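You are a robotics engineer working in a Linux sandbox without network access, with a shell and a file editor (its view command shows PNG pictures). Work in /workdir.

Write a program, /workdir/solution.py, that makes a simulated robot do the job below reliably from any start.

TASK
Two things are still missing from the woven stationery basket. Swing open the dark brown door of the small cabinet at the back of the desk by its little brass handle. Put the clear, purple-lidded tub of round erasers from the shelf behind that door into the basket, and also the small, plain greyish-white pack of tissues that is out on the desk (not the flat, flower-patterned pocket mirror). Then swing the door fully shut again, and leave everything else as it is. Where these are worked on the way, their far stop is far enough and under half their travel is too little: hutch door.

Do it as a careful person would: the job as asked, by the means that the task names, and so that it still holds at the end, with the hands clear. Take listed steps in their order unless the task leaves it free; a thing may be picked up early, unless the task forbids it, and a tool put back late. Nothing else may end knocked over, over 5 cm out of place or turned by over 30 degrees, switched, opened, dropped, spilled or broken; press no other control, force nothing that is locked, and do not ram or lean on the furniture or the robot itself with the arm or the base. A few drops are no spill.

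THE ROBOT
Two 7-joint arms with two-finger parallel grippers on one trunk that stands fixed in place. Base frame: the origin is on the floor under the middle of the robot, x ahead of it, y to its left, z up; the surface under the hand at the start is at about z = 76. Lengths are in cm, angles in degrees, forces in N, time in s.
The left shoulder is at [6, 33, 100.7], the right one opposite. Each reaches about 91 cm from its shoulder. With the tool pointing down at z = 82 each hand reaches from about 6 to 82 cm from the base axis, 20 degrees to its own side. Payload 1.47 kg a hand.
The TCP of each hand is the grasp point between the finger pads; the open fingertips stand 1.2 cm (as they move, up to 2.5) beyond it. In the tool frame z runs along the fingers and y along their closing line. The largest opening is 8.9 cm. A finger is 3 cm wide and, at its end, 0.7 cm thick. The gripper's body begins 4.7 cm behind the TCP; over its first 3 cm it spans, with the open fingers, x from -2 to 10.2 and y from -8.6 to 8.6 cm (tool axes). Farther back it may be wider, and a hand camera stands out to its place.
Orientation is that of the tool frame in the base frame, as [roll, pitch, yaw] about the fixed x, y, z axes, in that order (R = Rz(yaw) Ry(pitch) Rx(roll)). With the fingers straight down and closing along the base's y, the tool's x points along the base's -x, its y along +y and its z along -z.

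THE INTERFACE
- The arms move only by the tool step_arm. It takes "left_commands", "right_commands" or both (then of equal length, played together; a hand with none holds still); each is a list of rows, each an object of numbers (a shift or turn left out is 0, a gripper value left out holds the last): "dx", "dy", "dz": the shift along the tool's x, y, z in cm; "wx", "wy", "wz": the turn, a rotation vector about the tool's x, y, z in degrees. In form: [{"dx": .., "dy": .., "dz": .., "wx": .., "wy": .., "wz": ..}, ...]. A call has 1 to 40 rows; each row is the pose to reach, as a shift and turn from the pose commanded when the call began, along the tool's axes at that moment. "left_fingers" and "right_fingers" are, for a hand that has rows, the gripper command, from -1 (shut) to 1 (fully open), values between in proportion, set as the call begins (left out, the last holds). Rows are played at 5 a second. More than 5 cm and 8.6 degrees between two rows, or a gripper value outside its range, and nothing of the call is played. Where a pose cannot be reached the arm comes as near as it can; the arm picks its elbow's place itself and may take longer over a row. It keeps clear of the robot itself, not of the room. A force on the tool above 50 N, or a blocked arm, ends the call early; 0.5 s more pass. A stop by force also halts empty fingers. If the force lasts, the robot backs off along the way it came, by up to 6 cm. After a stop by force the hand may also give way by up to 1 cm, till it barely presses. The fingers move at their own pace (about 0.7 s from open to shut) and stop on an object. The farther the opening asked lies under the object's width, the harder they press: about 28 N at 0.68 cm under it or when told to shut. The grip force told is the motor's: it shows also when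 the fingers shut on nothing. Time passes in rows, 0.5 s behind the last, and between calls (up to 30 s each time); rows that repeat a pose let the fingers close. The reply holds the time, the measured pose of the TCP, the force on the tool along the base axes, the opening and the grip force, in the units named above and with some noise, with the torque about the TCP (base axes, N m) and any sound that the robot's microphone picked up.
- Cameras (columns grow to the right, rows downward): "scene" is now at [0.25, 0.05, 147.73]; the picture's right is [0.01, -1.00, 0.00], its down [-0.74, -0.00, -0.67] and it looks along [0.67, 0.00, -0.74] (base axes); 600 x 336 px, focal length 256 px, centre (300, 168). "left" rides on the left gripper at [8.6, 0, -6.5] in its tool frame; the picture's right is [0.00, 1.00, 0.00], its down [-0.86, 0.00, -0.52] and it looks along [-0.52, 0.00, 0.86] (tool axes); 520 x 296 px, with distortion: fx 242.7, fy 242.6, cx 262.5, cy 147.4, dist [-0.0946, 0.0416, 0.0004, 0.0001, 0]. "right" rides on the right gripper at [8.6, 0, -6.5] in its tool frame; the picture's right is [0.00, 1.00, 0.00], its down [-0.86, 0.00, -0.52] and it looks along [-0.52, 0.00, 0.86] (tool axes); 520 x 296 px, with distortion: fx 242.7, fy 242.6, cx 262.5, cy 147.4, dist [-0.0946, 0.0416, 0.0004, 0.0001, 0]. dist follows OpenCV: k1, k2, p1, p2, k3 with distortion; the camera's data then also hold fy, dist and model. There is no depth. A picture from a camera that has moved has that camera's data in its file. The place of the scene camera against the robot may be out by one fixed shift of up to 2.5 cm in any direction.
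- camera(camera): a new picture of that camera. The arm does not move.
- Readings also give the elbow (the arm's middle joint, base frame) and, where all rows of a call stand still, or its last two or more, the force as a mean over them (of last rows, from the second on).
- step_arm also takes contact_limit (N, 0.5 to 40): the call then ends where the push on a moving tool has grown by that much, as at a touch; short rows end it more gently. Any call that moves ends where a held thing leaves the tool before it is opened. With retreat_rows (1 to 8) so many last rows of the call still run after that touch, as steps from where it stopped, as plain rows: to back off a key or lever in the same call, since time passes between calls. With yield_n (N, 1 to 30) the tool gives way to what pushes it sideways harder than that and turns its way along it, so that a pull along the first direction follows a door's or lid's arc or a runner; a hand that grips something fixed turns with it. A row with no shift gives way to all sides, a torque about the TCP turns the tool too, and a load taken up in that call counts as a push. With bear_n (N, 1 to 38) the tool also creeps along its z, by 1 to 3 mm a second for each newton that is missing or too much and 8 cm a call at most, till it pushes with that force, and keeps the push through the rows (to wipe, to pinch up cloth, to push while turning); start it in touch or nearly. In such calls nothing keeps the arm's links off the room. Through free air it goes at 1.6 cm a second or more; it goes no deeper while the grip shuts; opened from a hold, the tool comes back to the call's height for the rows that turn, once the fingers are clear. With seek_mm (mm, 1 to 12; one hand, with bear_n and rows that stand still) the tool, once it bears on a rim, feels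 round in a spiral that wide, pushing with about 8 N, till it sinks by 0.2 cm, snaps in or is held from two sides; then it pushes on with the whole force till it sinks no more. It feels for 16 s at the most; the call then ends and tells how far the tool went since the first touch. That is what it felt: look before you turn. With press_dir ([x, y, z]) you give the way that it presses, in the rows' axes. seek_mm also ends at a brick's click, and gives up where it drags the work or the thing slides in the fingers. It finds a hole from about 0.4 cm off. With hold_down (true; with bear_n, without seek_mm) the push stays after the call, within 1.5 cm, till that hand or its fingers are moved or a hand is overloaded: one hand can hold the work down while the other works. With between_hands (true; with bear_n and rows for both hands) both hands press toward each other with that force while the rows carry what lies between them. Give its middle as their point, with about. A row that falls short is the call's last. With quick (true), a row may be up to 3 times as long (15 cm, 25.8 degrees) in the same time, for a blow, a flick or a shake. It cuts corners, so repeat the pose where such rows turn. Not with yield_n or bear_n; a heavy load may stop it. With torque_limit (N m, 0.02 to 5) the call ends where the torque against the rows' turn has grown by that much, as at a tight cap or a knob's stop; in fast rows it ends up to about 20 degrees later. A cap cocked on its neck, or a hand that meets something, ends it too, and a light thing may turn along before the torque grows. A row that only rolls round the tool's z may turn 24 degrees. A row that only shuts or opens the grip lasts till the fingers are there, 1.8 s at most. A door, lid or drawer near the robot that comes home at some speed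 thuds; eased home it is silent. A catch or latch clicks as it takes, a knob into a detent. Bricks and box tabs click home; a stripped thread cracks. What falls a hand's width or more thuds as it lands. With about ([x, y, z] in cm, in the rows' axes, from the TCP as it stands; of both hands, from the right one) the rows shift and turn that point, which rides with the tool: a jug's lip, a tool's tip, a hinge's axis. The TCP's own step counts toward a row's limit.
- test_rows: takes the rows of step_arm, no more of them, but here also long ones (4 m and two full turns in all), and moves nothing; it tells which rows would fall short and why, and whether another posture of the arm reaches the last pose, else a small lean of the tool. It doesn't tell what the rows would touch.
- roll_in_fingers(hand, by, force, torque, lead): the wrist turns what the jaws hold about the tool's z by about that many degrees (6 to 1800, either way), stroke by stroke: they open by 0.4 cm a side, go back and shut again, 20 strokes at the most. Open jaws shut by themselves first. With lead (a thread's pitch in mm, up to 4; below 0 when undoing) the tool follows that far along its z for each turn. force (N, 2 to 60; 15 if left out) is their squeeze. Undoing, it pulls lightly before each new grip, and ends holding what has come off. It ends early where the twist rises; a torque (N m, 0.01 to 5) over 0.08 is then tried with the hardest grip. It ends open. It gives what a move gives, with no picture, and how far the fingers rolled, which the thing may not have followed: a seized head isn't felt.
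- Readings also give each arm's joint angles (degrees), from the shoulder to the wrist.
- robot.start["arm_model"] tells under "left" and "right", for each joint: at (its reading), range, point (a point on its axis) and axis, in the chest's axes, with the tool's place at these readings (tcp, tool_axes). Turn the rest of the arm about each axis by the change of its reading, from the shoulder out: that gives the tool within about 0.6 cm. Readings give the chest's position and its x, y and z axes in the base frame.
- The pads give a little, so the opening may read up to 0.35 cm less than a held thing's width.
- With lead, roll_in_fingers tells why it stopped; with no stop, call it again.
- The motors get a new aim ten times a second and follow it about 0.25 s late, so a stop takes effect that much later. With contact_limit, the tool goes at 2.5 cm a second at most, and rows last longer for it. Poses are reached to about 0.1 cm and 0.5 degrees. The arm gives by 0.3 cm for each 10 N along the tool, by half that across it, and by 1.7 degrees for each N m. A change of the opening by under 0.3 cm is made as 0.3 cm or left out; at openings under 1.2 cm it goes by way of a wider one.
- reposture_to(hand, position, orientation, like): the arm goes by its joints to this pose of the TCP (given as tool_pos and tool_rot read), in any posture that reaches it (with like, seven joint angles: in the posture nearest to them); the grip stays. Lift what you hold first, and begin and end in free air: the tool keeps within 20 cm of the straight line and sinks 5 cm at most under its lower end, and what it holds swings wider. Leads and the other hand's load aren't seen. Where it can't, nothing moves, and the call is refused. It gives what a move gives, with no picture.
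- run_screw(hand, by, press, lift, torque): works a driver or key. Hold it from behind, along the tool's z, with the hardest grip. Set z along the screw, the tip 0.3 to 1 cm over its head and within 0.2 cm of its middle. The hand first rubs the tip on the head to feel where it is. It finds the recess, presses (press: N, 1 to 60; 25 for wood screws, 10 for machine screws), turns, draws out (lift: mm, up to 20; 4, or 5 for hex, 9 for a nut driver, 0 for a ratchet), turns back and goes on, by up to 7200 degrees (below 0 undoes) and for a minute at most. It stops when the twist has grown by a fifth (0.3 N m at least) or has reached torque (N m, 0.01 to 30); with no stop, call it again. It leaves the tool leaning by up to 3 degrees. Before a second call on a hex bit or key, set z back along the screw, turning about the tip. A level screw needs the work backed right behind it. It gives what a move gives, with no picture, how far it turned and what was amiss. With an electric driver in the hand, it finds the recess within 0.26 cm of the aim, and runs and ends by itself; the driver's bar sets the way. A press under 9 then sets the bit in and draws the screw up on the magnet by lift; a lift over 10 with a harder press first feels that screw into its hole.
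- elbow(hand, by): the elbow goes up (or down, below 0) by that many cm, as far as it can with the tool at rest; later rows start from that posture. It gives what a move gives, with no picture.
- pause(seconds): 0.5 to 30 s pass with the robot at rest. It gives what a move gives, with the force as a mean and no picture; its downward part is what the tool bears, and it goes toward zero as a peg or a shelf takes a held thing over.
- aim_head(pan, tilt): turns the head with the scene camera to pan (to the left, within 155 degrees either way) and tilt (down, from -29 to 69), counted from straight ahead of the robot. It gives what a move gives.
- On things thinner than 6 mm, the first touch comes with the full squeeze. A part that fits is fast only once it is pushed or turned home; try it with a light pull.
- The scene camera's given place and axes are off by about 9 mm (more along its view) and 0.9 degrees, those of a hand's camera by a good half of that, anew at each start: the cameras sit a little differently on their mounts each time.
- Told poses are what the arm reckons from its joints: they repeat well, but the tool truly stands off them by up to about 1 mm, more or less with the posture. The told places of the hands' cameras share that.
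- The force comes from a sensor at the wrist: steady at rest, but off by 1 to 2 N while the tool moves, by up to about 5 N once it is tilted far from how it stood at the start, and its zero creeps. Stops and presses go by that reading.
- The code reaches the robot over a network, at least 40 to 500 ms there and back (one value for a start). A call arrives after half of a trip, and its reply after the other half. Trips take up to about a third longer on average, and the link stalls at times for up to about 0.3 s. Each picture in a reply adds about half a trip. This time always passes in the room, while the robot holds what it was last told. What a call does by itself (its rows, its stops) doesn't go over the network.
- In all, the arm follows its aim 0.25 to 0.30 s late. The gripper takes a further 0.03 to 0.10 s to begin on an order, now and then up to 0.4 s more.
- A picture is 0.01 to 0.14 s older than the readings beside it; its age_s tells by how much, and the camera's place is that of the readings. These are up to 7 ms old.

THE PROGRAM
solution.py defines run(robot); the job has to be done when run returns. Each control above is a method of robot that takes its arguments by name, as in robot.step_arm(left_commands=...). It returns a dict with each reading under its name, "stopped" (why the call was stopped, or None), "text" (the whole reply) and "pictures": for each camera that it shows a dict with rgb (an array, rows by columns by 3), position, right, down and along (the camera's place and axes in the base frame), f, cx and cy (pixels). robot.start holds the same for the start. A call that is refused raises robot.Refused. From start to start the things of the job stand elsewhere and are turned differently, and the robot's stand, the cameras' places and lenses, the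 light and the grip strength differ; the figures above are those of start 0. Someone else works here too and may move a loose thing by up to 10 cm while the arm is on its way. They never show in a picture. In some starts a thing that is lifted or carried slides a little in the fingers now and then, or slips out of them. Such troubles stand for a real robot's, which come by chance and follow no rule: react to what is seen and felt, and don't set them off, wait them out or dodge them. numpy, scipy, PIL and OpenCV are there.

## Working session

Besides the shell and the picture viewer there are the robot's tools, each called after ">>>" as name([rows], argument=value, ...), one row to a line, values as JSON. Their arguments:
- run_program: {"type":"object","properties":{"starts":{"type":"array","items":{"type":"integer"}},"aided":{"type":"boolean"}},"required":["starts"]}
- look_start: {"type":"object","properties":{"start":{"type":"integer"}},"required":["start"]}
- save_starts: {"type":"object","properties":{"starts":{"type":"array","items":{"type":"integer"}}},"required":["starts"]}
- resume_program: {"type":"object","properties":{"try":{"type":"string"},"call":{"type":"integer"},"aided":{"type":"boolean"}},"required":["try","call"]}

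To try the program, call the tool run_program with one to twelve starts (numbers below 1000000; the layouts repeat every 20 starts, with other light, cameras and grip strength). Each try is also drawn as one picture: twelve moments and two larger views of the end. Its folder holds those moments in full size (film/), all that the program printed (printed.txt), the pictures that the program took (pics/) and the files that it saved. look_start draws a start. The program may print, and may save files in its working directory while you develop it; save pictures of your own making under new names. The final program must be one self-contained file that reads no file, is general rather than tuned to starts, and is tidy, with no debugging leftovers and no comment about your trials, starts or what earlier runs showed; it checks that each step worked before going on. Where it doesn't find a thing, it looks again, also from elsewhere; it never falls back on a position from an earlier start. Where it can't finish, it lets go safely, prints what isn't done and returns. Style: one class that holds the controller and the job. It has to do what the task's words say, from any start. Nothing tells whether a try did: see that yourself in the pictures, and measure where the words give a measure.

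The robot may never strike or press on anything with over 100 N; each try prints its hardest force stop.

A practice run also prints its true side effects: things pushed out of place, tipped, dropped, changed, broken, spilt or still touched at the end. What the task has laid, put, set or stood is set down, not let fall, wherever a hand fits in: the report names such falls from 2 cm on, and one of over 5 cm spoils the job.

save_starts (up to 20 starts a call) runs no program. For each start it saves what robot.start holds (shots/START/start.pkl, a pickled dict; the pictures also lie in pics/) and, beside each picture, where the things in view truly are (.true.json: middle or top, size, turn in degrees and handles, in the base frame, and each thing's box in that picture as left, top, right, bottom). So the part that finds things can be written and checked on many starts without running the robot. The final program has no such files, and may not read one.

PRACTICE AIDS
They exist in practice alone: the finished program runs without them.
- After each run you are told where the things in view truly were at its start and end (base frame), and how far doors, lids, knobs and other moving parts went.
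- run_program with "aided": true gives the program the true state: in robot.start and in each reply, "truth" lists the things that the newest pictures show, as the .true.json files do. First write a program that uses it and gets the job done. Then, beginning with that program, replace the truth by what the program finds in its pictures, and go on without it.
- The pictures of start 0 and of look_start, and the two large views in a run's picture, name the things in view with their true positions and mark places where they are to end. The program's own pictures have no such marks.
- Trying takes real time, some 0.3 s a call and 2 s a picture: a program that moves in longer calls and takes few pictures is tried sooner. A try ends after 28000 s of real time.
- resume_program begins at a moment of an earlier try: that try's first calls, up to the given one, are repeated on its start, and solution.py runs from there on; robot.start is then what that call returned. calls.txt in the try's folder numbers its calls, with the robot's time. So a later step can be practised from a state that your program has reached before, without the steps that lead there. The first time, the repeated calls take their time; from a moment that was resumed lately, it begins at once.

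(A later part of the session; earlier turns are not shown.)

```bash
cd /workdir; for s in 86 96 94; do echo == $s; sed -n '/FORCED/,$p' runs/023_start$s/printed.txt | grep -E 'FORCED|^(Eraser|Tissue|Door|Giving|Not done|All done)|= sight_on_desk|  carry|= carry|~changes|#pic.*scene' | sed 's/door\[[^ ]* [^ ]* [^ ]* //; s/basket\[[^ ]* [^ ]* [^ ]* //' | cut -c1-150 | head -24; done; grep -B3 -A6 'FORCED DROP pack' runs/023_start96/printed.txt | cut -c1-150
```

```text
== 86
FORCED DROP tub [45.  -0.9 96.6]
Eraser tub: the right hand lost what it held.
   #pic 23 scene tub[45.9, 4.7, 78.3]/-32.0 pack[34.5, 11.4, 79.7]/40.0
   ~changes [[45.0, 6.0], [133.0, 37.0], [92.0, 115.0], [87.0, -112.0], [103.0, -122.0], [18.0, 44.0], [106.0, 121.0], [104.0, 128.0]]
  carry(eraser tub,[45.06, 5.88, 76.0, 0.0])
      = sight_on_desk (stance4.8,[45.67, 3.92, 80.8, 71.25])
      = sight_on_desk (stance4.8,[45.46, 3.24, 80.8, 73.84])
  = carry delivered
   #pic 27 scene tub[67.0, -19.0, 80.3]/-83.0 pack[34.5, 11.4, 79.7]/40.0
   ~changes [[19.0, -38.0], [133.0, 37.0], [66.0, -19.0], [92.0, 115.0], [18.0, 44.0], [106.0, 121.0], [103.0, -121.0], [91.0, -109.0]]
   #pic 28 scene tub[67.0, -19.0, 80.3]/-83.0 pack[34.5, 11.4, 79.7]/40.0
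  carry(tissue pack,[34.34, 11.75, 83.5, 129.93])
      = sight_on_desk (stance7.5,[34.52, 11.43, 83.5, 130.27])
      = sight_on_desk (stance7.5,[34.55, 11.43, 83.5, 129.58])
FORCED DROP pack [39.2  8.6 96.3]
Tissue pack: the right hand lost what it held.
   #pic 31 scene tub[67.0, -19.0, 80.3]/-83.0 pack[22.3, 2.0, 77.1]/174.0
   ~changes [[21.0, 2.0], [35.0, 12.0], [20.0, -41.0], [103.0, -123.0], [87.0, -111.0]]
  carry(tissue pack,[34.81, 11.99, 76.0, 0.0])
  carry(tissue pack,[21.06, 2.37, 76.0, 0.0])
      = sight_on_desk (stance2.2,[22.25, 2.12, 78.2, 82.26])
  carry(tissue pack,[20.24, -41.38, 76.0, 0.0])
  carry(tissue pack,[87.13, -110.59, 76.0, 0.0])
   #pic 35 scene tub[67.0, -19.0, 80.3]/-83.0 pack[22.3, 2.0, 77.1]/174.0
== 96
FORCED DROP shelf [ 45.8 -54.4  98. ]
Eraser tub: the right hand lost what it held.
   #pic 15 scene tub[47.0, -53.7, 79.6]/-163.0 pack[34.7, -18.7, 79.7]/-128.0
   ~changes [[95.0, -121.0], [18.0, -42.0], [50.0, -56.0], [67.0, -106.0], [132.0, -22.0], [47.0, -90.0], [54.0, -98.0], [17.0, -39.0]]
  carry(eraser tub,[47.23, -53.81, 83.6, 0.0])
      = sight_on_desk (stance7.6,[46.96, -53.47, 83.6, 0.0])
      = sight_on_desk (stance7.6,[47.02, -53.49, 83.6, 0.0])
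  = carry delivered
   #pic 19 scene tub[60.7, -52.2, 80.5]/77.0 pack[34.7, -18.7, 79.7]/-128.0
   ~changes [[17.0, -41.0], [97.0, -124.0], [63.0, -54.0], [68.0, -105.0], [50.0, -93.0], [132.0, -22.0], [85.0, -108.0]]
   #pic 20 scene tub[60.7, -52.2, 80.5]/77.0 pack[34.7, -18.7, 79.7]/-128.0
  carry(tissue pack,[34.83, -18.53, 83.5, 141.7])
      = sight_on_desk (stance7.5,[34.71, -18.43, 83.5, -38.01])
      = sight_on_desk (stance7.5,[34.78, -18.53, 83.5, 142.2])
FORCED DROP pack [ 42.9 -19.7  99.7]
Tissue pack: the right hand lost what it held.
   #pic 23 scene tub[60.7, -52.2, 80.5]/77.0 pack[18.0, -29.3, 76.3]/127.0
   ~changes [[19.0, -28.0], [36.0, -18.0], [17.0, -42.0]]
  carry(tissue pack,[35.81, -18.44, 76.0, 0.0])
   #pic 25 scene tub[60.7, -52.2, 80.5]/77.0 pack[17.6, -29.3, 76.2]/127.0
   #pic 26 scene tub[60.7, -52.2, 80.5]/77.0 pack[17.6, -29.3, 76.2]/127.0
   #pic 27 scene tub[60.7, -52.2, 80.5]/77.0 pack[17.6, -29.3, 76.2]/127.0
   #pic 28 scene tub[60.7, -52.2, 80.5]/77.0 pack[17.6, -29.3, 76.2]/127.0
Not done: stow the tissue pack.
== 94
FORCED DROP shelf [47.3  4.8 99.8]
Eraser tub: the left hand lost what it held.
   #pic 20 scene tub[53.1, 8.7, 79.2]/134.0 pack[36.0, 15.4, 79.7]/-137.0
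   ~changes [[21.0, 44.0], [55.0, 10.0], [134.0, 26.0], [73.0, 107.0], [57.0, 97.0], [14.0, 31.0], [90.0, 111.0], [52.0, 101.0]]
  carry(eraser tub,[54.54, 9.82, 76.0, 0.0])
      = sight_on_desk (stance4.8,[52.33, 8.0, 80.8, 39.19])
  carry(eraser tub,[20.97, 44.49, 76.0, 0.0])
  carry(eraser tub,[56.57, 96.77, 76.0, 0.0])
  carry(eraser tub,[52.22, 101.25, 76.0, 0.0])
   #pic 22 scene tub[53.1, 8.7, 79.2]/134.0 pack[36.0, 15.4, 79.7]/-137.0
   #pic 23 scene tub[53.1, 8.7, 79.2]/134.0 pack[36.0, 15.4, 79.7]/-137.0
   #pic 24 scene tub[53.1, 8.7, 79.2]/134.0 pack[36.0, 15.4, 79.7]/-137.0
   #pic 25 scene tub[53.1, 8.7, 79.2]/134.0 pack[36.0, 15.4, 79.7]/-137.0
   #pic 27 scene tub[53.1, 8.7, 79.2]/134.0 pack[36.0, 15.4, 79.7]/-137.0
  carry(tissue pack,[36.84, 15.56, 83.5, 131.92])
      = sight_on_desk (stance7.5,[36.14, 15.53, 83.5, 132.3])
      = sight_on_desk (stance7.5,[36.12, 15.54, 83.5, -47.38])
FORCED DROP pack [40.4 13.9 96.4]
Tissue pack: the right hand lost what it held.
   #pic 30 scene tub[53.1, 8.7, 79.2]/134.0 pack[33.1, 20.2, 77.1]/-120.0
   ~changes [[34.0, 18.0], [56.0, -93.0], [63.0, -105.0], [19.0, -34.0]]
  carry(tissue pack,[73.75, 14.33, 83.5, 100.5])
  carry(tissue pack,[34.08, 18.48, 76.0, 0.0])
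      = sight_on_desk (stance2.2,[33.07, 20.34, 78.2, 149.91])
    put_in_basket(right)
      basket_pose(right)
      = basket_pose ([69.15, -48.0, 83.69],down-171)
FORCED DROP pack [ 42.9 -19.7  99.7]
       >213s r 3 [ 40.9 -19.1  99.1] q [4, -20, 15, 133, 7, 67, 72] F [0, 0, 0] w4.48/9  
       >214s r 3 [ 47.3 -21.4 100.8] q [-1, -10, 14, 121, 7, 69, 87] F [0, 0, 0] w8.03/0  heard: thud
      !! put_in_basket RuntimeError('the right hand lost what it held')
    !! carry RuntimeError('the right hand lost what it held')
Tissue pack: the right hand lost what it held.
  recover()
```

```bash
cd /workdir && ls && cat dev/build.sh && dev/build.sh && wc solution.py && cat solution.py | sed -n 1,420p
```

```text
__pycache__
dev
pics
runs
shots
solution.py
start0
summ.py
#!/bin/bash
# build.sh [dev-suffix-file]
cd /workdir; cat dev/s/a_head.py dev/s/b_things.py dev/s/c_job.py > dev/sol.py
if [ -n "$1" ]; then cat dev/sol.py "$@" > solution.py; else cp dev/sol.py solution.py; fi
python3 -m py_compile solution.py
 1210  6856 59301 solution.py
"""Opens the hutch, puts the eraser tub and the tissue pack into the basket and shuts the hutch.

Lengths are in cm, angles in degrees and forces in N, in the robot's base frame. The pose of a
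thing is (x, y, z, yaw); the pose of a tool is a position and a rotation matrix.
"""
import itertools
from collections import namedtuple

import cv2
import numpy as np
from scipy import ndimage
from scipy.optimize import least_squares, minimize
from scipy.spatial.transform import Rotation

DESK = 76.0
DESK_FRONT = 19.5
UP = np.array([0.0, 0.0, 1.0])
SIDE = {'left': 1, 'right': -1}
OPEN = 8.9
ARM_RADIUS = 4.6
CAMERA_PLACE = np.array([8.6, 0.0, -6.5])
CAMERA_AXIS = np.array([-0.516, 0.0, 0.856])


# ---------------------------------------------------------------- geometry

def wrap(angle):
    return (angle + 180) % 360 - 180


def spin(yaw):
    return Rotation.from_euler('z', yaw, degrees=True).as_matrix()


def heading(yaw):
    return spin(yaw)[:, 0]


def direction(vector):
    return np.degrees(np.arctan2(vector[1], vector[0]))


def apart(a, b):
    """Distance in plan view."""
    return np.linalg.norm(np.asarray(a)[..., :2] - np.asarray(b)[..., :2], axis=-1)


def tool(yaw, pitch, roll=0):
    """Tool axes with the fingers along yaw, pitched down; without roll the camera is on top."""
    return Rotation.from_euler('ZYZ', [yaw + 180, -90 - pitch, roll], degrees=True).as_matrix()


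def grid(*values):
    """All combinations of the given values or arrays of values, one to a row."""
    return np.stack(np.meshgrid(*values, indexing='ij'), -1).reshape(-1, len(values)).astype(float)


def span(middle, reach, step):
    return middle + step * np.arange(-round(reach / step), round(reach / step) + 1)


def ring(radius, z, count=32):
    angle = np.linspace(0, 2 * np.pi, count, endpoint=False)
    return np.c_[radius * np.cos(angle), radius * np.sin(angle), np.full(count, z)]


def rounded_box(size, radius):
    """Points on a box that hangs under the origin."""
    signs = grid([-1, 1], [-1, 1], [-1, 1])
    ball = grid([0, 1], [0, 1], [0, 1])[1:]
    ball *= radius / np.linalg.norm(ball, axis=1, keepdims=True)
    corners = signs[:, None] * (np.array(size) / 2 - radius + ball)
    return corners.reshape(-1, 3) - UP * size[2] / 2


def placed(points, pose):
    """Points of a thing in the base frame, for one pose or for an array of poses."""
    pose = np.asarray(pose, float)
    return pose[..., None, :3] + np.atleast_2d(points) @ np.swapaxes(spin(pose[..., 3]), -1, -2)


def local(points, pose):
    return (np.asarray(points)[..., :3] - pose[:3]) @ spin(pose[3])


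def box_distance(points, low, high):
    outside = np.maximum(np.subtract(low, points), np.subtract(points, high))
    return np.linalg.norm(np.maximum(outside, 0), axis=-1) + np.minimum(outside.max(-1), 0)


def turn_between(first, second):
    """The turn from one set of axes to another, as a rotation vector in the first."""
    return Rotation.from_matrix(first.T @ second).as_rotvec(degrees=True)


def interpolate(way, step, turn):
    """Tool poses after the first of way, at most step cm and turn degrees apart."""
    poses = []
    for (start, axes), (end, end_axes) in zip(way, way[1:]):
        rotation = turn_between(axes, end_axes)
        count = int(max(np.linalg.norm(end - start) / step, np.linalg.norm(rotation) / turn)) + 1
        poses += [(start + (end - start) * share, axes @ cv2.Rodrigues(np.radians(rotation) * share)[0])
                  for share in np.arange(1, count + 1) / count]
    return poses


def rows(start, poses):
    """Tool poses as the rows of a call that begins at the pose start."""
    position, axes = start
    return [dict(zip(('dx', 'dy', 'dz', 'wx', 'wy', 'wz'),
                     np.r_[(end - position) @ axes, turn_between(axes, end_axes)].tolist()))
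            for end, end_axes in poses]


# ---------------------------------------------------------------- arms

Chain = namedtuple('Chain', 'side zero limits points axes tcp tool')


def chain_of(start, hand):
    model, chest = start['arm_model'][hand], np.array(start['chest position'])
    axes = np.array(model['axis'], float)
    return Chain(SIDE[hand], np.array(model['at']), np.array(model['range']), model['point'] + chest,
                 axes / np.linalg.norm(axes, axis=1, keepdims=True), model['tcp'] + chest,
                 Rotation.from_matrix(np.transpose(model['tool_axes'])).as_matrix())


def forward(chain, joints):
    """The tool's position and axes, and for each joint a point on its axis and that axis."""
    turn, shift, points, axes = np.eye(3), np.zeros(3), [], []
    for point, axis, angle in zip(chain.points, chain.axes, np.radians(joints - chain.zero)):
        points.append(turn @ point + shift)
        axes.append(turn @ axis)
        step = cv2.Rodrigues(axis * angle)[0]
        shift, turn = shift + turn @ (point - step @ point), turn @ step
    return turn @ chain.tcp + shift, turn @ chain.tool, np.array(points), np.array(axes)


def misfit(chain, joints, position, axes):
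    """What the tool lacks to a pose, and how that changes with the joints (per degree)."""
    tcp, tool_axes, points, lines = forward(chain, joints)
    error = np.r_[position - tcp, 20 * cv2.Rodrigues(axes @ tool_axes.T)[0][:, 0]]
    return error, np.radians(np.vstack([np.cross(lines, tcp - points).T, 20 * lines.T]))


def slack(chain, joints):
    """At least 1 where the joints keep well off their limits, a straight elbow and a straight wrist."""
    joints = np.atleast_2d(joints)
    limits = np.minimum(joints - chain.limits[:, 0], chain.limits[:, 1] - joints).min()
    return min(limits / 9, (joints[:, 3].min() - 26) / 8, joints[:, 5].min() / 15)


def posture(chain, position, axes):
    """The joints that reach a pose with the elbow up and the wrist bent forward, or None."""
    bearing = direction(position - 25 * axes[:, 2] - chain.points[0])
    joints = np.array([-chain.side * bearing, 0, 0, 110, 0, 60, 0])
    for _ in range(60):
        error, rate = misfit(chain, joints, position, axes)
        if np.linalg.norm(error) < 0.02:
            return joints if slack(chain, joints) > 0.5 else None
        rate[:, 2] = 0
        step = rate.T @ np.linalg.solve(rate @ rate.T + 1e-4 * np.eye(6), error)
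        joints = joints + step * min(1, 25 / abs(step).max())
        joints = wrap(joints + (joints[5] < 0) * np.array([0, 0, 0, 0, 180, -2 * joints[5], 180]))
    return None


def rehearse(chain, joints, way):
    """The joints along a way as the robot will pick them (by their least motion), or None."""
    path = []
    for position, axes in interpolate([forward(chain, joints)[:2], *way], 2, 4):
        for _ in range(3):
            error, rate = misfit(chain, joints, position, axes)
            joints = joints + rate.T @ np.linalg.solve(rate @ rate.T + 1e-4 * np.eye(6), error)
        if np.linalg.norm(error) > 0.3:
            return None
        path.append(joints)


def gripper_points(opening):
    """Points on the edges of the fingers, the gripper's body and its camera, in the tool's axes."""
    half = opening / 2
    profile = np.array([(1.5, half + 0.7, 2.2), (1.5, half + 1.45, 1.3), (1.5, half + 1.6, -2.3), (1.5, 7.5, -5.2),
                        (1.5, 7.5, -7), (3.75, 5.3, -9), (3.75, 5.3, -17)])
    edge = np.linspace(profile[:-1], profile[1:], 5).reshape(-1, 1, 3)
    return np.vstack([(edge * grid([-1, 1], [-1, 1], [1])).reshape(-1, 3),
                      grid([5, 10.2], [-2.2, 2.2], [-5, -8]), grid([-5.8], [-2, 2], [-7.5, -11.5])])


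def arm_points(chain, joints):
    """The middles of balls of ARM_RADIUS that cover the wrist and the forearm."""
    tcp, axes, points, lines = forward(chain, joints)
    back = lines[4] * np.sign(lines[4] @ (points[3] - points[4]))
    crank = chain.side * lines[5]
    wrist = points[4] + np.array([0 * back, 6 * crank, 5 * crank + 10 * back, 20 * back])
    return np.vstack([wrist, tcp - 24.7 * axes[:, 2]])


# ---------------------------------------------------------------- pictures

# The image holds the logarithms of red, green and blue, so that differences between its pixels
# depend neither on the exposure nor on the colour cast.
View = namedtuple('View', 'image position axes lens')


def project(view, points):
    """Pixels of points, as column + 1j * row."""
    pixel = (points - view.position) @ view.axes @ view.lens.T
    return (pixel[..., 0] + 1j * pixel[..., 1]) / np.maximum(pixel[..., 2], 1.0)


def rays(view, pixels):
    """Lines of sight through pixels, in the camera's axes."""
    pixels = np.asarray(pixels)
    return np.stack([pixels.real, pixels.imag, np.ones(pixels.shape)], -1) @ np.linalg.inv(view.lens).T


def at_height(view, sights, z):
    """Where lines of sight meet the level z."""
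    sights = sights @ view.axes.T
    return view.position + sights * (z - view.position[2]) / np.minimum(sights[..., 2:], -1e-3)


def blurred(image, width):
    return cv2.GaussianBlur(image, (0, 0), width)


def sample(image, pixels):
    return ndimage.map_coordinates(image, [pixels.imag, pixels.real], order=1, mode='nearest')


def colours(view, points):
    pixels = project(view, points)
    return np.stack([sample(view.image[..., channel], pixels) for channel in range(3)], -1)


def tints(view, points):
    """Red and blue against green."""
    colour = colours(view, points)
    return colour[..., [0, 2]] - colour[..., [1]]


def undistorted(picture):
    lens = np.array([[picture['f'], 0, picture['cx']],
                     [0, picture.get('fy', picture['f']), picture['cy']], [0, 0, 1]], float)
    rgb = np.asarray(picture['rgb'], np.float32)
    if 'dist' in picture:
        rgb = cv2.undistort(rgb, lens, np.array(picture['dist'], float))
    axes = np.column_stack([picture['right'], picture['down'], picture['along']])
    return View(np.log(rgb + 10), np.array(picture['position'], float), axes, lens)


def remounted(view, offset):
    """The view with its camera shifted and turned by offset, in the camera's own axes."""
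    turn = Rotation.from_rotvec(offset[3:], degrees=True).as_matrix()
    return view._replace(position=view.position + view.axes @ offset[:3], axes=view.axes @ turn)


def features(view):
    """Lines of sight to the details of a picture, and their descriptions."""
    grey = 255 * np.exp(0.6 * (view.image.mean(2) - np.log(266)))
    grey = cv2.resize(grey.astype(np.uint8), None, fx=2, fy=2, interpolation=cv2.INTER_CUBIC)
    points, codes = cv2.SIFT_create(2000, contrastThreshold=0.02).detectAndCompute(grey, None)
    if len(points) < 2:
        raise RuntimeError('a picture shows no detail')
    pixels = np.array([complex(*point.pt) for point in points]) / 2 - (0.375 + 0.375j)
    return rays(view, pixels), np.sqrt(codes / codes.sum(1, keepdims=True))


def matched(first, second):
    """The places of the features that two sets have in common, in each of them."""
    if min(len(first[0]), len(second[0])) < 2:
        return first[0][:0], second[0][:0]
    good = [best for best, runner_up in cv2.BFMatcher().knnMatch(first[1], second[1], k=2)
            if best.distance < 0.8 * runner_up.distance]
    return first[0][[match.queryIdx for match in good]], second[0][[match.trainIdx for match in good]]


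def mount_offset(views):
    """How a hand's camera sits on its mount, and how many matched features agree with that."""
    found = [features(view) for view in views]
    pairs = [(i, j, *matched(found[i], found[j])) for i, j in itertools.combinations(range(len(views)), 2)]

    def epipolar_errors(offset):
        moved = [remounted(view, offset) for view in views]
        errors = []
        for i, j, first, second in pairs:
            base = moved[j].position - moved[i].position
            line_i = np.cross(base, second @ moved[j].axes.T) @ moved[i].axes
            line_j = np.cross(base, first @ moved[i].axes.T) @ moved[j].axes
            scale = np.sqrt((line_i[:, :2] ** 2 + line_j[:, :2] ** 2).sum(1))
            errors.append(views[i].lens[0, 0] * (line_i * first).sum(1) / scale)
        return np.concatenate(errors)

    offset = np.zeros(6)
    for noise in (3, 1, 0.4):
        offset = least_squares(lambda x, noise=noise: np.r_[epipolar_errors(x), noise * x], offset,
                               loss='cauchy', f_scale=noise).x
    return offset, int((abs(epipolar_errors(offset)) < 1).sum())


# A solid shape is a convex cloud of points that stands out against what is round it, in its mix of red,
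# green, blue and colourfulness. Any other is a line of points with the side that stands out on its right.
Shape = namedtuple('Shape', 'points solid mix')


def outlines(view, shape, poses, count=64):
    """Pixels along the shape's outline at each pose, and the normals there towards the darker side."""
    rims = pixels = project(view, placed(shape.points, poses))
    if shape.solid:
        clouds = np.stack([pixels.real, pixels.imag], -1).astype(np.float32)
        shares = np.arange(count) / count
        rims = np.empty((len(poses), count), complex)
        for rim, cloud, points in zip(rims, clouds, pixels):
            corners = cv2.convexHull(cloud, returnPoints=False)[:, 0]
            loop = points[np.append(corners, corners[0])]
            run = np.append(0, np.cumsum(abs(np.diff(loop))))
            rim[:] = np.interp(shares * run[-1], run, loop)
    along = np.gradient(rims, axis=1)
    return rims, -1j * along / np.maximum(abs(along), 1e-9)


def mixed(views, shape):
    """The views with the single channel in which the shape stands out."""
    images = []
    for view in views:
        tint = blurred(view.image[..., [0, 2]] - view.image[..., [1]], 0.8)
        colourfulness = np.linalg.norm(tint - np.median(tint[::4, ::4], (0, 1)), axis=2)
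        images.append(np.dstack([view.image, colourfulness]) @ np.float32(shape.mix))
    return [view._replace(image=image) for view, image in zip(views, images)]


def contrast(views, shape, poses, gap, gain=1.0):
    """How clearly the shape's outline shows at each pose (1 at best), sampled gap cm to either side."""
    total = np.zeros(len(poses))
    for view in views:
        rims, normals = outlines(view, shape, poses)
        distance = np.linalg.norm(poses[:, :3] - view.position, axis=1, keepdims=True)
        normals *= np.maximum(1.0, gap * view.lens[0, 0] / distance)
        step = sample(view.image, rims - normals) - sample(view.image, rims + normals)
        total += np.tanh(gain * step).mean(1)
    return total / len(views)


def refine(views, shape, pose, free, gap):
    """Moves the coordinates listed in free till the outline fits best; returns the contrast and the pose."""
    pose, free = np.array(pose, float), list(free)
    unit = np.array([1, 1, 1, 50 / np.abs(shape.points[:, :2]).max()])[free]
    bounds = np.c_[pose[free] - 6 * gap * unit, pose[free] + 6 * gap * unit]

    def cost(values, width, gain):
        pose[free] = values
        return -contrast(views, shape, pose[None], width, gain)[0]

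    for width, gain in ((gap, 1), (gap / 2, 1), (gap / 4, 0.6), (gap / 10, 0.4)):
        simplex = pose[free] + np.vstack([0 * unit, np.diag(unit) * max(width, 0.15)])
        pose[free] = minimize(cost, simplex[0], (width, gain), 'Nelder-Mead', bounds=bounds,
                              options={'initial_simplex': simplex, 'xatol': width / 5, 'fatol': 1.0}).x
    return contrast(views, shape, pose[None], gap / 2)[0], pose


def search(views, shape, poses, free, gap, keep=4):
    """The best fits, as (contrast, pose) with the best first, from the most promising distinct poses."""
    views = mixed(views, shape)
    scores = contrast(views, shape, poses, gap)
    fits = []
    while len(fits) < keep and len(poses):
        best = poses[scores.argmax()]
        fits.append(refine(views, shape, best, free, gap))
        other = (np.linalg.norm(poses[:, :3] - best[:3], axis=1) > 3 * gap) | (abs(poses[:, 3] - best[3]) > 20)
        poses, scores = poses[other], scores[other]
    return sorted(fits, key=lambda fit: -fit[0])


def changes(before, after):
    """Places just above the desk where two pictures from the same camera pose differ, largest first."""
    difference = blurred(after.image - before.image, 1)
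    difference -= cv2.blur(difference, (61, 61))
    mask = ndimage.binary_opening(abs(difference).max(2) > 0.22, np.ones((3, 3)))
    mask = ndimage.binary_closing(mask, iterations=2)
    _, _, stats, middles = cv2.connectedComponentsWithStats(mask.astype(np.uint8))
    order = [k for k in 1 + np.argsort(-stats[1:, cv2.CC_STAT_AREA]) if stats[k, cv2.CC_STAT_AREA] >= 30]
    return at_height(after, rays(after, middles[order] @ (1, 1j)), DESK + 3)


def free_room(view, places):
    """How far each of the places on the desk is from the nearest thing in the picture."""
    grey = blurred(view.image.mean(2), 1)
    edges = cv2.morphologyEx(grey, cv2.MORPH_GRADIENT, np.ones((3, 3), np.uint8)) > 0.22
    things = at_height(view, rays(view, np.argwhere(edges) @ (1j, 1)), DESK)
    return np.array([apart(things, place).min(initial=99) for place in places])


# ---------------------------------------------------------------- the things of the job

# The hutch's origin is on the door's hinge, level with the handle; x points into it, y to the left.
DOOR_WIDTH = 27.5
HANDLE = np.array([-2.8, -21.3, 0.0])
SHELF = -13.7
HUTCH_BOXES = [((0, 0, -31), (26, 1.4, 11.3)), ((0, -51, -31), (26, -DOOR_WIDTH, 11.3)),
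               ((-0.5, -51, 9.7), (26, 2, 11.3)), ((1.5, -DOOR_WIDTH, -31), (26, 0, SHELF))]
DOOR_BOX = ((0, -DOOR_WIDTH, -15), (1.5, 0, 9.6))
FRAME = Shape(np.vstack([grid([0], [-DOOR_WIDTH], np.linspace(-14, 9, 24)),
                         grid([0], np.linspace(0.5 - DOOR_WIDTH, -0.5, 24), [9.85]),
                         grid([0], [0], np.linspace(9, -14, 24))]), False, (0, 0, 0.8, 0))
BAR = Shape(np.vstack([ring(0.25, -3.1, 12), ring(0.25, 3.1, 12)])[:, [0, 2, 1]], True, (0, 1, 0, 0))

# The basket's origin is on the desk under its middle; x points to the notebooks that lean in it.
BASKET = Shape(np.vstack([ring(19.3, 8.5), ring(17, 0)]), True, (0, 3, -2, 0))
FLOOR_RADIUS, RIM_RADIUS, RIM_HEIGHT = 15.7, 19.7, 9.8
RELIEF_REACH, RELIEF_CELL = 17, 0.2

# A stance is a way to rest, with the origin on top. The fingers take the thing hang above its foot and
# close along y, from wide to tight.
Stance = namedtuple('Stance', 'shape height hang wide tight yaws')
Thing = namedtuple('Thing', 'name purple spots stances')
LID = Shape(np.vstack([ring(2.5, 0), ring(2.5, -0.9)]), True, (0, -1, 2.5, 0))
ERASERS_ON_SIDE = np.vstack([ring(1.6, 3), ring(1.6, -3)])[:, ::-1] - 2.85 * UP
HALF_TURN = np.arange(0, 180, 30)
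```

```bash
cd /workdir && sed -n 420,830p solution.py
```

```text
HALF_TURN = np.arange(0, 180, 30)
TUB = Thing('eraser tub', (0.05, 1.0), np.inf, [
    Stance(LID, 7.6, 6.2, 5.0, 4.4, [0]),
    Stance(Shape(ERASERS_ON_SIDE, True, (0.8, 0.4, 0.4, 10)), 4.8, 2.7, 4.8, 3.8, HALF_TURN)])
PACK = Thing('tissue pack', (-0.08, 0.05), 0.09, [
    Stance(Shape(rounded_box((2.2, 5.2, 7.5), 0.5), True, (0, 0, 2.5, 0)), 7.5, 6.0, 5.2, 4.25, HALF_TURN),
    Stance(Shape(rounded_box((7.5, 5.2, 2.2), 0.5), True, (0, 0, 2.5, 0)), 2.2, 2.6, 5.2, 4.25, HALF_TURN),
    Stance(Shape(rounded_box((7.5, 2.2, 5.2), 0.5), True, (0, 0, 2.5, 0)), 5.2, 3.8, 2.2, 1.5, HALF_TURN)])


def holds_on(stance):
    """The ways to hold a thing in a stance, each with its turn against the thing: as given, or else crosswise."""
    points = stance.shape.points @ spin(90)
    width = np.ptp(points[:, 1])
    crosswise = stance._replace(shape=stance.shape._replace(points=points), wide=width, tight=width - 0.8)
    return [(stance, 0), (crosswise, 90)] if any(stance is other for other in PACK.stances) else [(stance, 0)]


def appearance(view, shape, pose):
    """How purple the inside of the outline is against the desk, and how strongly small yellow spots show in it."""
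    rim = outlines(view, shape, pose[None])[0][0]
    inside = rim.mean() + (rim - rim.mean()) * np.linspace(0.1, 0.75, 8)[:, None]
    purple = view.image @ np.float32([0.5, -1, 0.5])
    desk = project(view, pose[:3] * (1, 1, 0) + ring(7, DESK))
    size = max(int(view.lens[0, 0] / np.linalg.norm(pose[:3] - view.position)), 3)
    spots = ndimage.white_tophat(blurred(view.image[..., 0] - view.image[..., 2], 0.8), size)
    return (np.percentile(sample(purple, inside), 70) - np.median(sample(purple, desk)),
            np.percentile(sample(spots, inside), 92))


def find(thing, stance, view, places, least, keep):
    """Fits of the thing resting on the desk in that stance, as (contrast, pose), the best first."""
    poses = np.vstack([np.c_[places, np.tile((DESK + stance.height, yaw), (len(places), 1))] for yaw in stance.yaws])
    fits = search([view], stance.shape, poses, (0, 1, 3) if len(stance.yaws) > 1 else (0, 1), 0.75, keep)
    looks = [(score, pose, *appearance(view, stance.shape, pose)) for score, pose in fits if score > least]
    return [(score, pose) for score, pose, purple, spots in looks
            if thing.purple[0] < purple < thing.purple[1] and spots < thing.spots]


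def relief_of(views, basket):
    """Heights over a grid in the basket's frame: at each cell, the level at which the views agree best."""
    side = span(0, RELIEF_REACH, RELIEF_CELL)
    floor = placed(grid(side, side, [0]), basket).reshape(len(side), -1, 3)
    levels = np.r_[np.arange(0.3, 3.5, 0.1), np.arange(3.5, RIM_HEIGHT, 0.4)]
    agreement = []
    for level in levels:
        details = []
        for view in views:
            pixels = project(view, floor + level * UP).astype(np.complex64)
            image = cv2.remap(view.image, pixels.real.copy(), pixels.imag.copy(), cv2.INTER_LINEAR)
            detail = blurred(image, 0.7) - blurred(image, 3)
            details.append(detail / np.sqrt(blurred((detail ** 2).sum(2), 2.2) + 0.002)[..., None])
        pairs = [blurred((details[0] * other).sum(2), 2.5) for other in details[1:]]
        agreement.append(np.sort(pairs, 0)[1:].mean(0))
    heights = levels[np.argmax(agreement - 0.02 * levels[:, None, None], 0)]
    return ndimage.median_filter(np.where(np.max(agreement, 0) > 0.2, heights, RIM_HEIGHT), 7)


def heights_at(relief, places):
    cells = np.moveaxis(places[..., :2] + RELIEF_REACH, -1, 0) / RELIEF_CELL
    return ndimage.map_coordinates(relief, cells, order=1, cval=RIM_HEIGHT)


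def resting_places(relief, stance):
    """Places in the basket's frame to set a thing down on, the lowest and most even first."""
    extent = np.maximum(np.abs(stance.shape.points).max(0), 2.2)
    foot = np.vstack([ring(share, 0, 16) for share in (0.3, 0.6, 0.9)]) * extent
    places = grid(span(-4, 6, RELIEF_CELL), span(0, 14, RELIEF_CELL), [0])
    under = np.minimum(heights_at(relief, places[:, None] + foot), 5)
    places[:, 2] = np.percentile(under, 80, axis=1)
    return places[np.argsort(under.std(1) + 0.25 * under.mean(1))]


# ---------------------------------------------------------------- the job

HOVER = DESK + 24
CARRY = RIM_HEIGHT + 4.5
SHELF_OPENING = 5.7
CALIBRATION_VIEWS = ((0, 59, 0, 34), (10, 60, -65, 38), (-12, 48, 15, 42), (-18, 60, 70, 40), (12, 72, 115, 38))


class BasketJob:
    def __init__(self, robot):
        self.robot = robot
        self.failures = (RuntimeError, robot.Refused)
        self.state = dict(robot.start)
        self.chains = {hand: chain_of(robot.start, hand) for hand in SIDE}
        self.mounts = {}
        self.head_shift = np.zeros(3)
        self.loads = dict.fromkeys(SIDE)
        self.exits = {hand: [] for hand in SIDE}
        self.hutch = self.handle = self.door_hand = self.basket = None
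        self.door_angle = 0.0
        self.relief = self.marks = self.overview = self.last_held = None
        self.standing, self.stowed, self.phantoms = [], [], []

    # ------------------------------------------------------------ readings and pictures

    def call(self, control, **arguments):
        reply = getattr(self.robot, control)(**arguments)
        self.state.update(reply)
        return reply

    def pose(self, hand):
        axes = Rotation.from_euler('xyz', self.state[hand + '_tool_rot'], degrees=True).as_matrix()
        return np.array(self.state[hand + '_tool_pos'], float), axes

    def joints(self, hand):
        return np.array(self.state[hand + '_joint angles'], float)

    def force(self, hand):
        return np.array(self.state[hand + '_force'], float)

    def shoulder(self, hand):
        return self.chains[hand].points[0]

    def look(self, hand):
        picture = self.call('camera', camera=hand)['pictures'][hand]
        return remounted(undistorted(picture), self.mounts.get(hand, np.zeros(6)))

    def look_out(self, pan=0, tilt=45):
        """A picture from the head, with both arms out of the way."""
        for hand in SIDE:
            self.park(hand)
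        if np.abs(np.subtract(self.state['head pan, tilt'], (pan, tilt))).max() > 0.6:
            self.call('aim_head', pan=pan, tilt=tilt)
        view = undistorted(self.call('camera', camera='scene')['pictures']['scene'])
        return view._replace(position=view.position + self.head_shift)

    # ------------------------------------------------------------ moving

    def play(self, hand, start, poses, opening=None, touch=None):
        """One call of rows; tells why it was stopped, or None."""
        arguments = {hand + '_commands': rows(start, poses)}
        if opening is not None:
            arguments[hand + '_fingers'] = min(2 * opening / OPEN - 1, 1.0)
        if touch is not None:
            arguments['contact_limit'] = touch
        return self.call('step_arm', **arguments)['stopped']

    def set_fingers(self, hand, opening):
        self.play(hand, self.pose(hand), [self.pose(hand)], opening)

    def move(self, hand, way, step=4.5, opening=None, touch=None):
        """Takes the tool through the poses of way; with touch, tells whether it met something first."""
        shortfalls = 0
        for _ in range(20):
            start = self.pose(hand)
            poses = interpolate([start, *way], step, 8)
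            stopped = self.play(hand, start, poses[:40], opening, touch)
            self.check_load(hand)
            if stopped and touch and 'as much as was asked' in stopped:
                return True
            if stopped and 'left the tool' not in stopped:
                raise RuntimeError(f'the {hand} arm was stopped: {stopped}')
            position, axes = self.pose(hand)
            off = [np.linalg.norm(end - position) + np.linalg.norm(turn_between(axes, end_axes)) / 5
                   for end, end_axes in poses[:40]]
            reached = int(np.argmin(off)) if stopped else len(off) - 1
            short = off[reached] > 1
            shortfalls += short
            way = poses[reached + (not short):]
            if not way:
                return False
            if shortfalls > 2:
                break
        raise RuntimeError(f'the {hand} arm fell short of its goal')

    def travel(self, hand, position, axes, opening=None):
        """Goes through free air by the joints, so that the wrist never has to flip over."""
        chain = self.chains[hand]
        goal = posture(chain, position, axes)
        if goal is None:
            raise RuntimeError(f'a pose is out of reach of the {hand} arm')
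        for hops in range(int(abs(goal - self.joints(hand)).max() / 110) + 1, 0, -1):
            start = self.joints(hand)
            stride = (goal - start) / hops
            path = np.linspace(start, start + stride, int(abs(stride).max() / 5) + 2)[1:]
            lowest = (-np.inf, -np.inf, min(self.pose(hand)[0][2], position[2]))
            way = [(np.maximum(tcp, lowest), turn) for tcp, turn, _, _ in (forward(chain, joints) for joints in path)]
            self.move(hand, way if hops > 1 else [*way[:-1], (position, axes)], opening=opening)
            if abs(self.joints(hand)[2]) > 20:
                self.call('elbow', hand=hand, by=20)

    def withdraw(self, hand):
        """Leaves a tight place by the way that was noted on entering it."""
        while self.exits[hand]:
            self.move(hand, self.exits[hand][:1], step=2.5)
            self.exits[hand].pop(0)

    def park(self, hand):
        self.withdraw(hand)
        position = self.shoulder(hand) + (22, 13 * SIDE[hand], 15)
        if np.linalg.norm(self.pose(hand)[0] - position) > 0.5:
            self.travel(hand, position, tool(30 * SIDE[hand], 90, 90 * SIDE[hand]), opening=OPEN)
            self.call('elbow', hand=hand, by=20)

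    def gaps(self, points):
        """How far points are from the desk, the trunk, the hutch with its door, the basket and what stands about."""
        inside = local(points, self.hutch)
        gaps = [points[..., 2] - DESK, box_distance(points, (-15, -14, 0), (8, 14, 140))]
        gaps += [box_distance(inside, *box) for box in HUTCH_BOXES]
        gaps.append(box_distance(inside @ spin(-self.door_angle), *DOOR_BOX))
        inside = local(points, self.basket)
        radius, height = apart(inside, (0, 0)), inside[..., 2]
        wall = np.maximum(radius - RIM_RADIUS, FLOOR_RADIUS + 0.14 * height - radius)
        gaps.append(np.maximum(wall, height - RIM_HEIGHT))
        gaps.append(np.max([5.2 + 0.35 * height - inside[..., 0], height - 28, radius - 23], 0))
        tops = [*self.standing, *(placed(top, self.basket)[0] for top in self.stowed)]
        gaps += [np.maximum(apart(points, top) - 3, points[..., 2] - top[2]) for top in tops]
        return np.min(gaps, 0)

    def gripper_clearance(self, poses, opening):
        points = gripper_points(opening)
        return self.gaps(np.array([position + points @ axes.T for position, axes in poses])).min()

    def arm_clearance(self, hand, path):
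        return self.gaps(np.array([arm_points(self.chains[hand], joints) for joints in path])).min() - ARM_RADIUS

    # ------------------------------------------------------------ holding

    def holds(self, hand):
        return self.state[hand + '_gripper_force'] > 2.5

    def grip(self, hand, stance):
        self.set_fingers(hand, stance.tight)
        if self.holds(hand) and self.state[hand + '_gripper_force'] < 7:
            self.set_fingers(hand, stance.tight - 0.35)
        if not self.holds(hand):
            raise RuntimeError('the fingers shut on nothing')
        self.loads[hand] = stance
        self.check_load(hand)

    def check_load(self, hand):
        if self.loads[hand] is not None:
            if not self.holds(hand):
                self.loads[hand] = None
                raise RuntimeError(f'the {hand} hand lost what it held')
            self.last_held = self.pose(hand)[0]

    def set_down(self, hand, position, axes):
        """Lowers the load till it rests, lets go and rises; tells whether it rested near the given tool position."""
        self.exits[hand] = [(np.append(position[:2], HOVER), axes)]
        rests = (not self.move(hand, [(position + 4.2 * UP, axes)], step=1.5, touch=6)
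                 and self.move(hand, [(position - 2.8 * UP, axes)], step=0.18, touch=4))
        if rests:
            self.release(hand)
            self.move(hand, [(self.pose(hand)[0] + 6.5 * UP, axes)], step=1.2)
        self.withdraw(hand)
        return rests

    def release(self, hand):
        load, self.loads[hand] = self.loads[hand], None
        self.set_fingers(hand, load.wide + 1.1)

    def recover(self):
        """After a failed step: puts down whatever is held and gets both arms clear."""
        for hand in SIDE:
            if self.loads[hand] is not None:
                try:
                    self.withdraw(hand)
                    self.set_on_desk(hand)
                except self.failures:
                    self.lower_in_place(hand)
            elif self.holds(hand):
                self.set_fingers(hand, self.state[hand + '_grip_width'] + 3)
            self.park(hand)

    def lower_in_place(self, hand):
        if self.loads[hand] is not None:
            position, axes = self.pose(hand)
            self.exits[hand].insert(0, (position, axes))
            self.move(hand, [(np.append(position[:2], DESK + 2), axes)], step=0.3, touch=4)
            self.release(hand)

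    # ------------------------------------------------------------ getting to know the desk

    def survey(self):
        """Finds the hutch and the basket, and calibrates the cameras of the hands that will work."""
        for pan in (0, 25, -25):
            view = self.look_out(pan)
            self.hutch, self.basket = self.spot_hutch(view), self.spot_basket(view)
            if self.hutch is not None and self.basket is not None:
                break
        else:
            raise RuntimeError('the hutch and the basket are not both in sight')
        self.handle = HANDLE
        self.door_hand = 'left' if placed(HANDLE, self.hutch)[0, 1] > -8 else 'right'
        self.map_basket(self.calibrate('right'))
        if self.door_hand == 'left':
            self.calibrate('left')
        self.measure_hutch()

    @staticmethod
    def spot_hutch(view):
        poses = grid(span(88, 20, 4), span(15, 55, 1), span(DESK + 31, 8, 1), [0])
        for score, hutch in search([view], FRAME, poses, (0, 1, 2), 0.8, 3):
            bars = np.append(placed(HANDLE, hutch), 0) + grid([0], span(0, 2, 0.3), span(0, 2, 0.3), [0])
            if score > 0.4 and search([view], BAR, bars, (1, 2), 0.3, 1)[0][0] > 0.35:
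                return hutch
        return None

    @staticmethod
    def spot_basket(view):
        """The ring of wicker that has the most colourful inside."""
        fits = search([view], BASKET, grid(span(62, 24, 1.5), span(-10, 55, 1.5), [DESK], [0]), (0, 1), 1.5)
        inside = grid(span(0, 10, 1), span(0, 10, 1), [2])
        merits = [score * tints(view, placed(inside, pose)).std(0).mean() for score, pose in fits]
        return fits[np.argmax(merits)][1] if max(merits) > 0.015 else None

    def calibrate(self, hand):
        """Learns how the hand's camera sits from views of the basket; returns them, the one from above first."""
        side = SIDE[hand]
        target = placed((-5, 10 if hand == 'left' else -5, 2), self.basket)[0]
        for _ in range(2):
            self.mounts.pop(hand, None)
            views = []
            for yaw, pitch, roll, distance in CALIBRATION_VIEWS:
                axes = tool(direction(target - self.shoulder(hand)) + side * yaw, pitch, side * roll)
                position = target - axes @ (CAMERA_PLACE + distance * CAMERA_AXIS)
                if posture(self.chains[hand], position, axes) is not None:
                    self.travel(hand, position, axes)
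                    views.append(self.look(hand))
            self.park(hand)
            if len(views) >= 3:
                self.mounts[hand], agreeing = mount_offset(views)
                if agreeing > 200:
                    return [remounted(view, self.mounts[hand]) for view in views]
        raise RuntimeError(f'the {hand} camera could not be calibrated')

    def map_basket(self, views):
        """Notes the lie of the basket's contents, and marks on them to follow the basket by."""
        poses = self.basket + grid(span(0, 4, 1), span(0, 4, 1), [0], [0])
        self.basket = search(views, BASKET, poses, (0, 1), 1.2, 1)[0][1]
        self.relief = relief_of(views, self.basket)
        sights, codes = features(views[0])
        points = local(at_height(views[0], sights, DESK + 2), self.basket)
        heights = heights_at(self.relief, points)
        points = local(at_height(views[0], sights, DESK + heights[:, None]), self.basket)
        self.marks = points[heights < 3.5], codes[heights < 3.5]

    def follow_basket(self, view):
        """Updates the basket's pose from the marks in it; tells whether they were seen."""
        marks, sights = matched(self.marks, features(view))
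        if len(marks) < 12:
            return False
        marks, seen = np.float32(marks[:, :2]), np.float32(at_height(view, sights, DESK + marks[:, 2:])[:, :2])
        fit, good = cv2.estimateAffinePartial2D(marks, seen, ransacReprojThreshold=0.4)
        if fit is None or good.sum() < 12 or abs(np.hypot(*fit[:, 0]) - 1) > 0.05:
            return False
        good, yaw = good[:, 0] > 0, direction(fit[:, 0])
        self.basket = np.r_[(seen[good] - marks[good] @ spin(yaw)[:2, :2].T).mean(0), DESK, yaw]
        return True

    # ------------------------------------------------------------ the door

    def open_angle(self):
        return 97 if self.door_hand == 'left' else 85

    def handle_at(self, angle):
        """The pose of the handle with the door swung open by angle."""
        door = self.hutch - (0, 0, 0, angle)
        return np.append(placed(self.handle, door), door[3])

    def handle_grip(self, angle):
        """The tool's pose on the handle. The bar pivots between the pads, so the tool turns less than the door."""
        first = direction(self.handle_at(0)[:3] - self.shoulder(self.door_hand)) - 10
        last = self.hutch[3] + 52 - self.open_angle()
        axes = tool(first + (last - first) * angle / self.open_angle(), 0, 90)
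        return self.handle_at(angle)[:3] - 0.8 * axes[:, 2], axes

    def door_way(self):
        """Poses that lead to the handle: far off, near and raised for a look, just before it, and on it."""
        position, axes = self.handle_grip(self.door_angle)
        near = position - 13 * axes[:, 2]
        return [(near - 12 * heading(self.hutch[3]) + 2 * UP, axes), (near + 7 * UP, axes),
                (position - 5 * axes[:, 2], axes), (position, axes)]

    def measure_hutch(self):
        """Fits the hutch's frame and the handle to views from the hand; that also corrects the head's camera."""
        hand, rough, far = self.door_hand, self.hutch, self.door_way()[0]
        axes = spin(-35) @ far[1]
        aside = placed((0, -DOOR_WIDTH / 2, 5), rough)[0] - axes @ (CAMERA_PLACE + 42 * CAMERA_AXIS)
        views = []
        for pose in ((aside, axes), far):
            self.travel(hand, *pose, opening=OPEN)
            views.append(self.look(hand))
        poses = rough + grid(span(0, 5, 0.5), span(0, 5, 0.5), span(0, 4, 0.5), [0])
        square = search(views, FRAME, poses, (0, 1, 2), 0.4, 3)[0]
        askew = refine(mixed(views, FRAME), FRAME, square[1], (0, 1, 2, 3), 0.4)
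        score, self.hutch = askew if askew[0] > square[0] + 0.15 else square
        if score < 0.3:
            raise RuntimeError('the hand does not see the frame of the hutch')
        self.head_shift += (self.hutch - rough)[:3]
        self.exits[hand] = [far]
        self.move(hand, self.door_way()[1:2], opening=4.4)
        poses = self.handle_at(0) + grid([0], span(0, 3, 0.3), span(0, 3, 0.2), [0])
        score, bar = search([self.look(hand)], BAR, poses, (1, 2), 0.25, 2)[0]
        if score < 0.2:
            raise RuntimeError('the hand does not see the handle')
        self.handle = local(bar, self.hutch)

    def sight_door(self):
        """Brings the hand before the handle and reads the door's angle off it."""
        hand = self.door_hand
        for _ in range(3):
            far, near = self.door_way()[:2]
            if not self.exits[hand]:
                self.travel(hand, *far, opening=4.4)
            self.exits[hand] = [far]
            self.move(hand, [near], opening=4.4)
```

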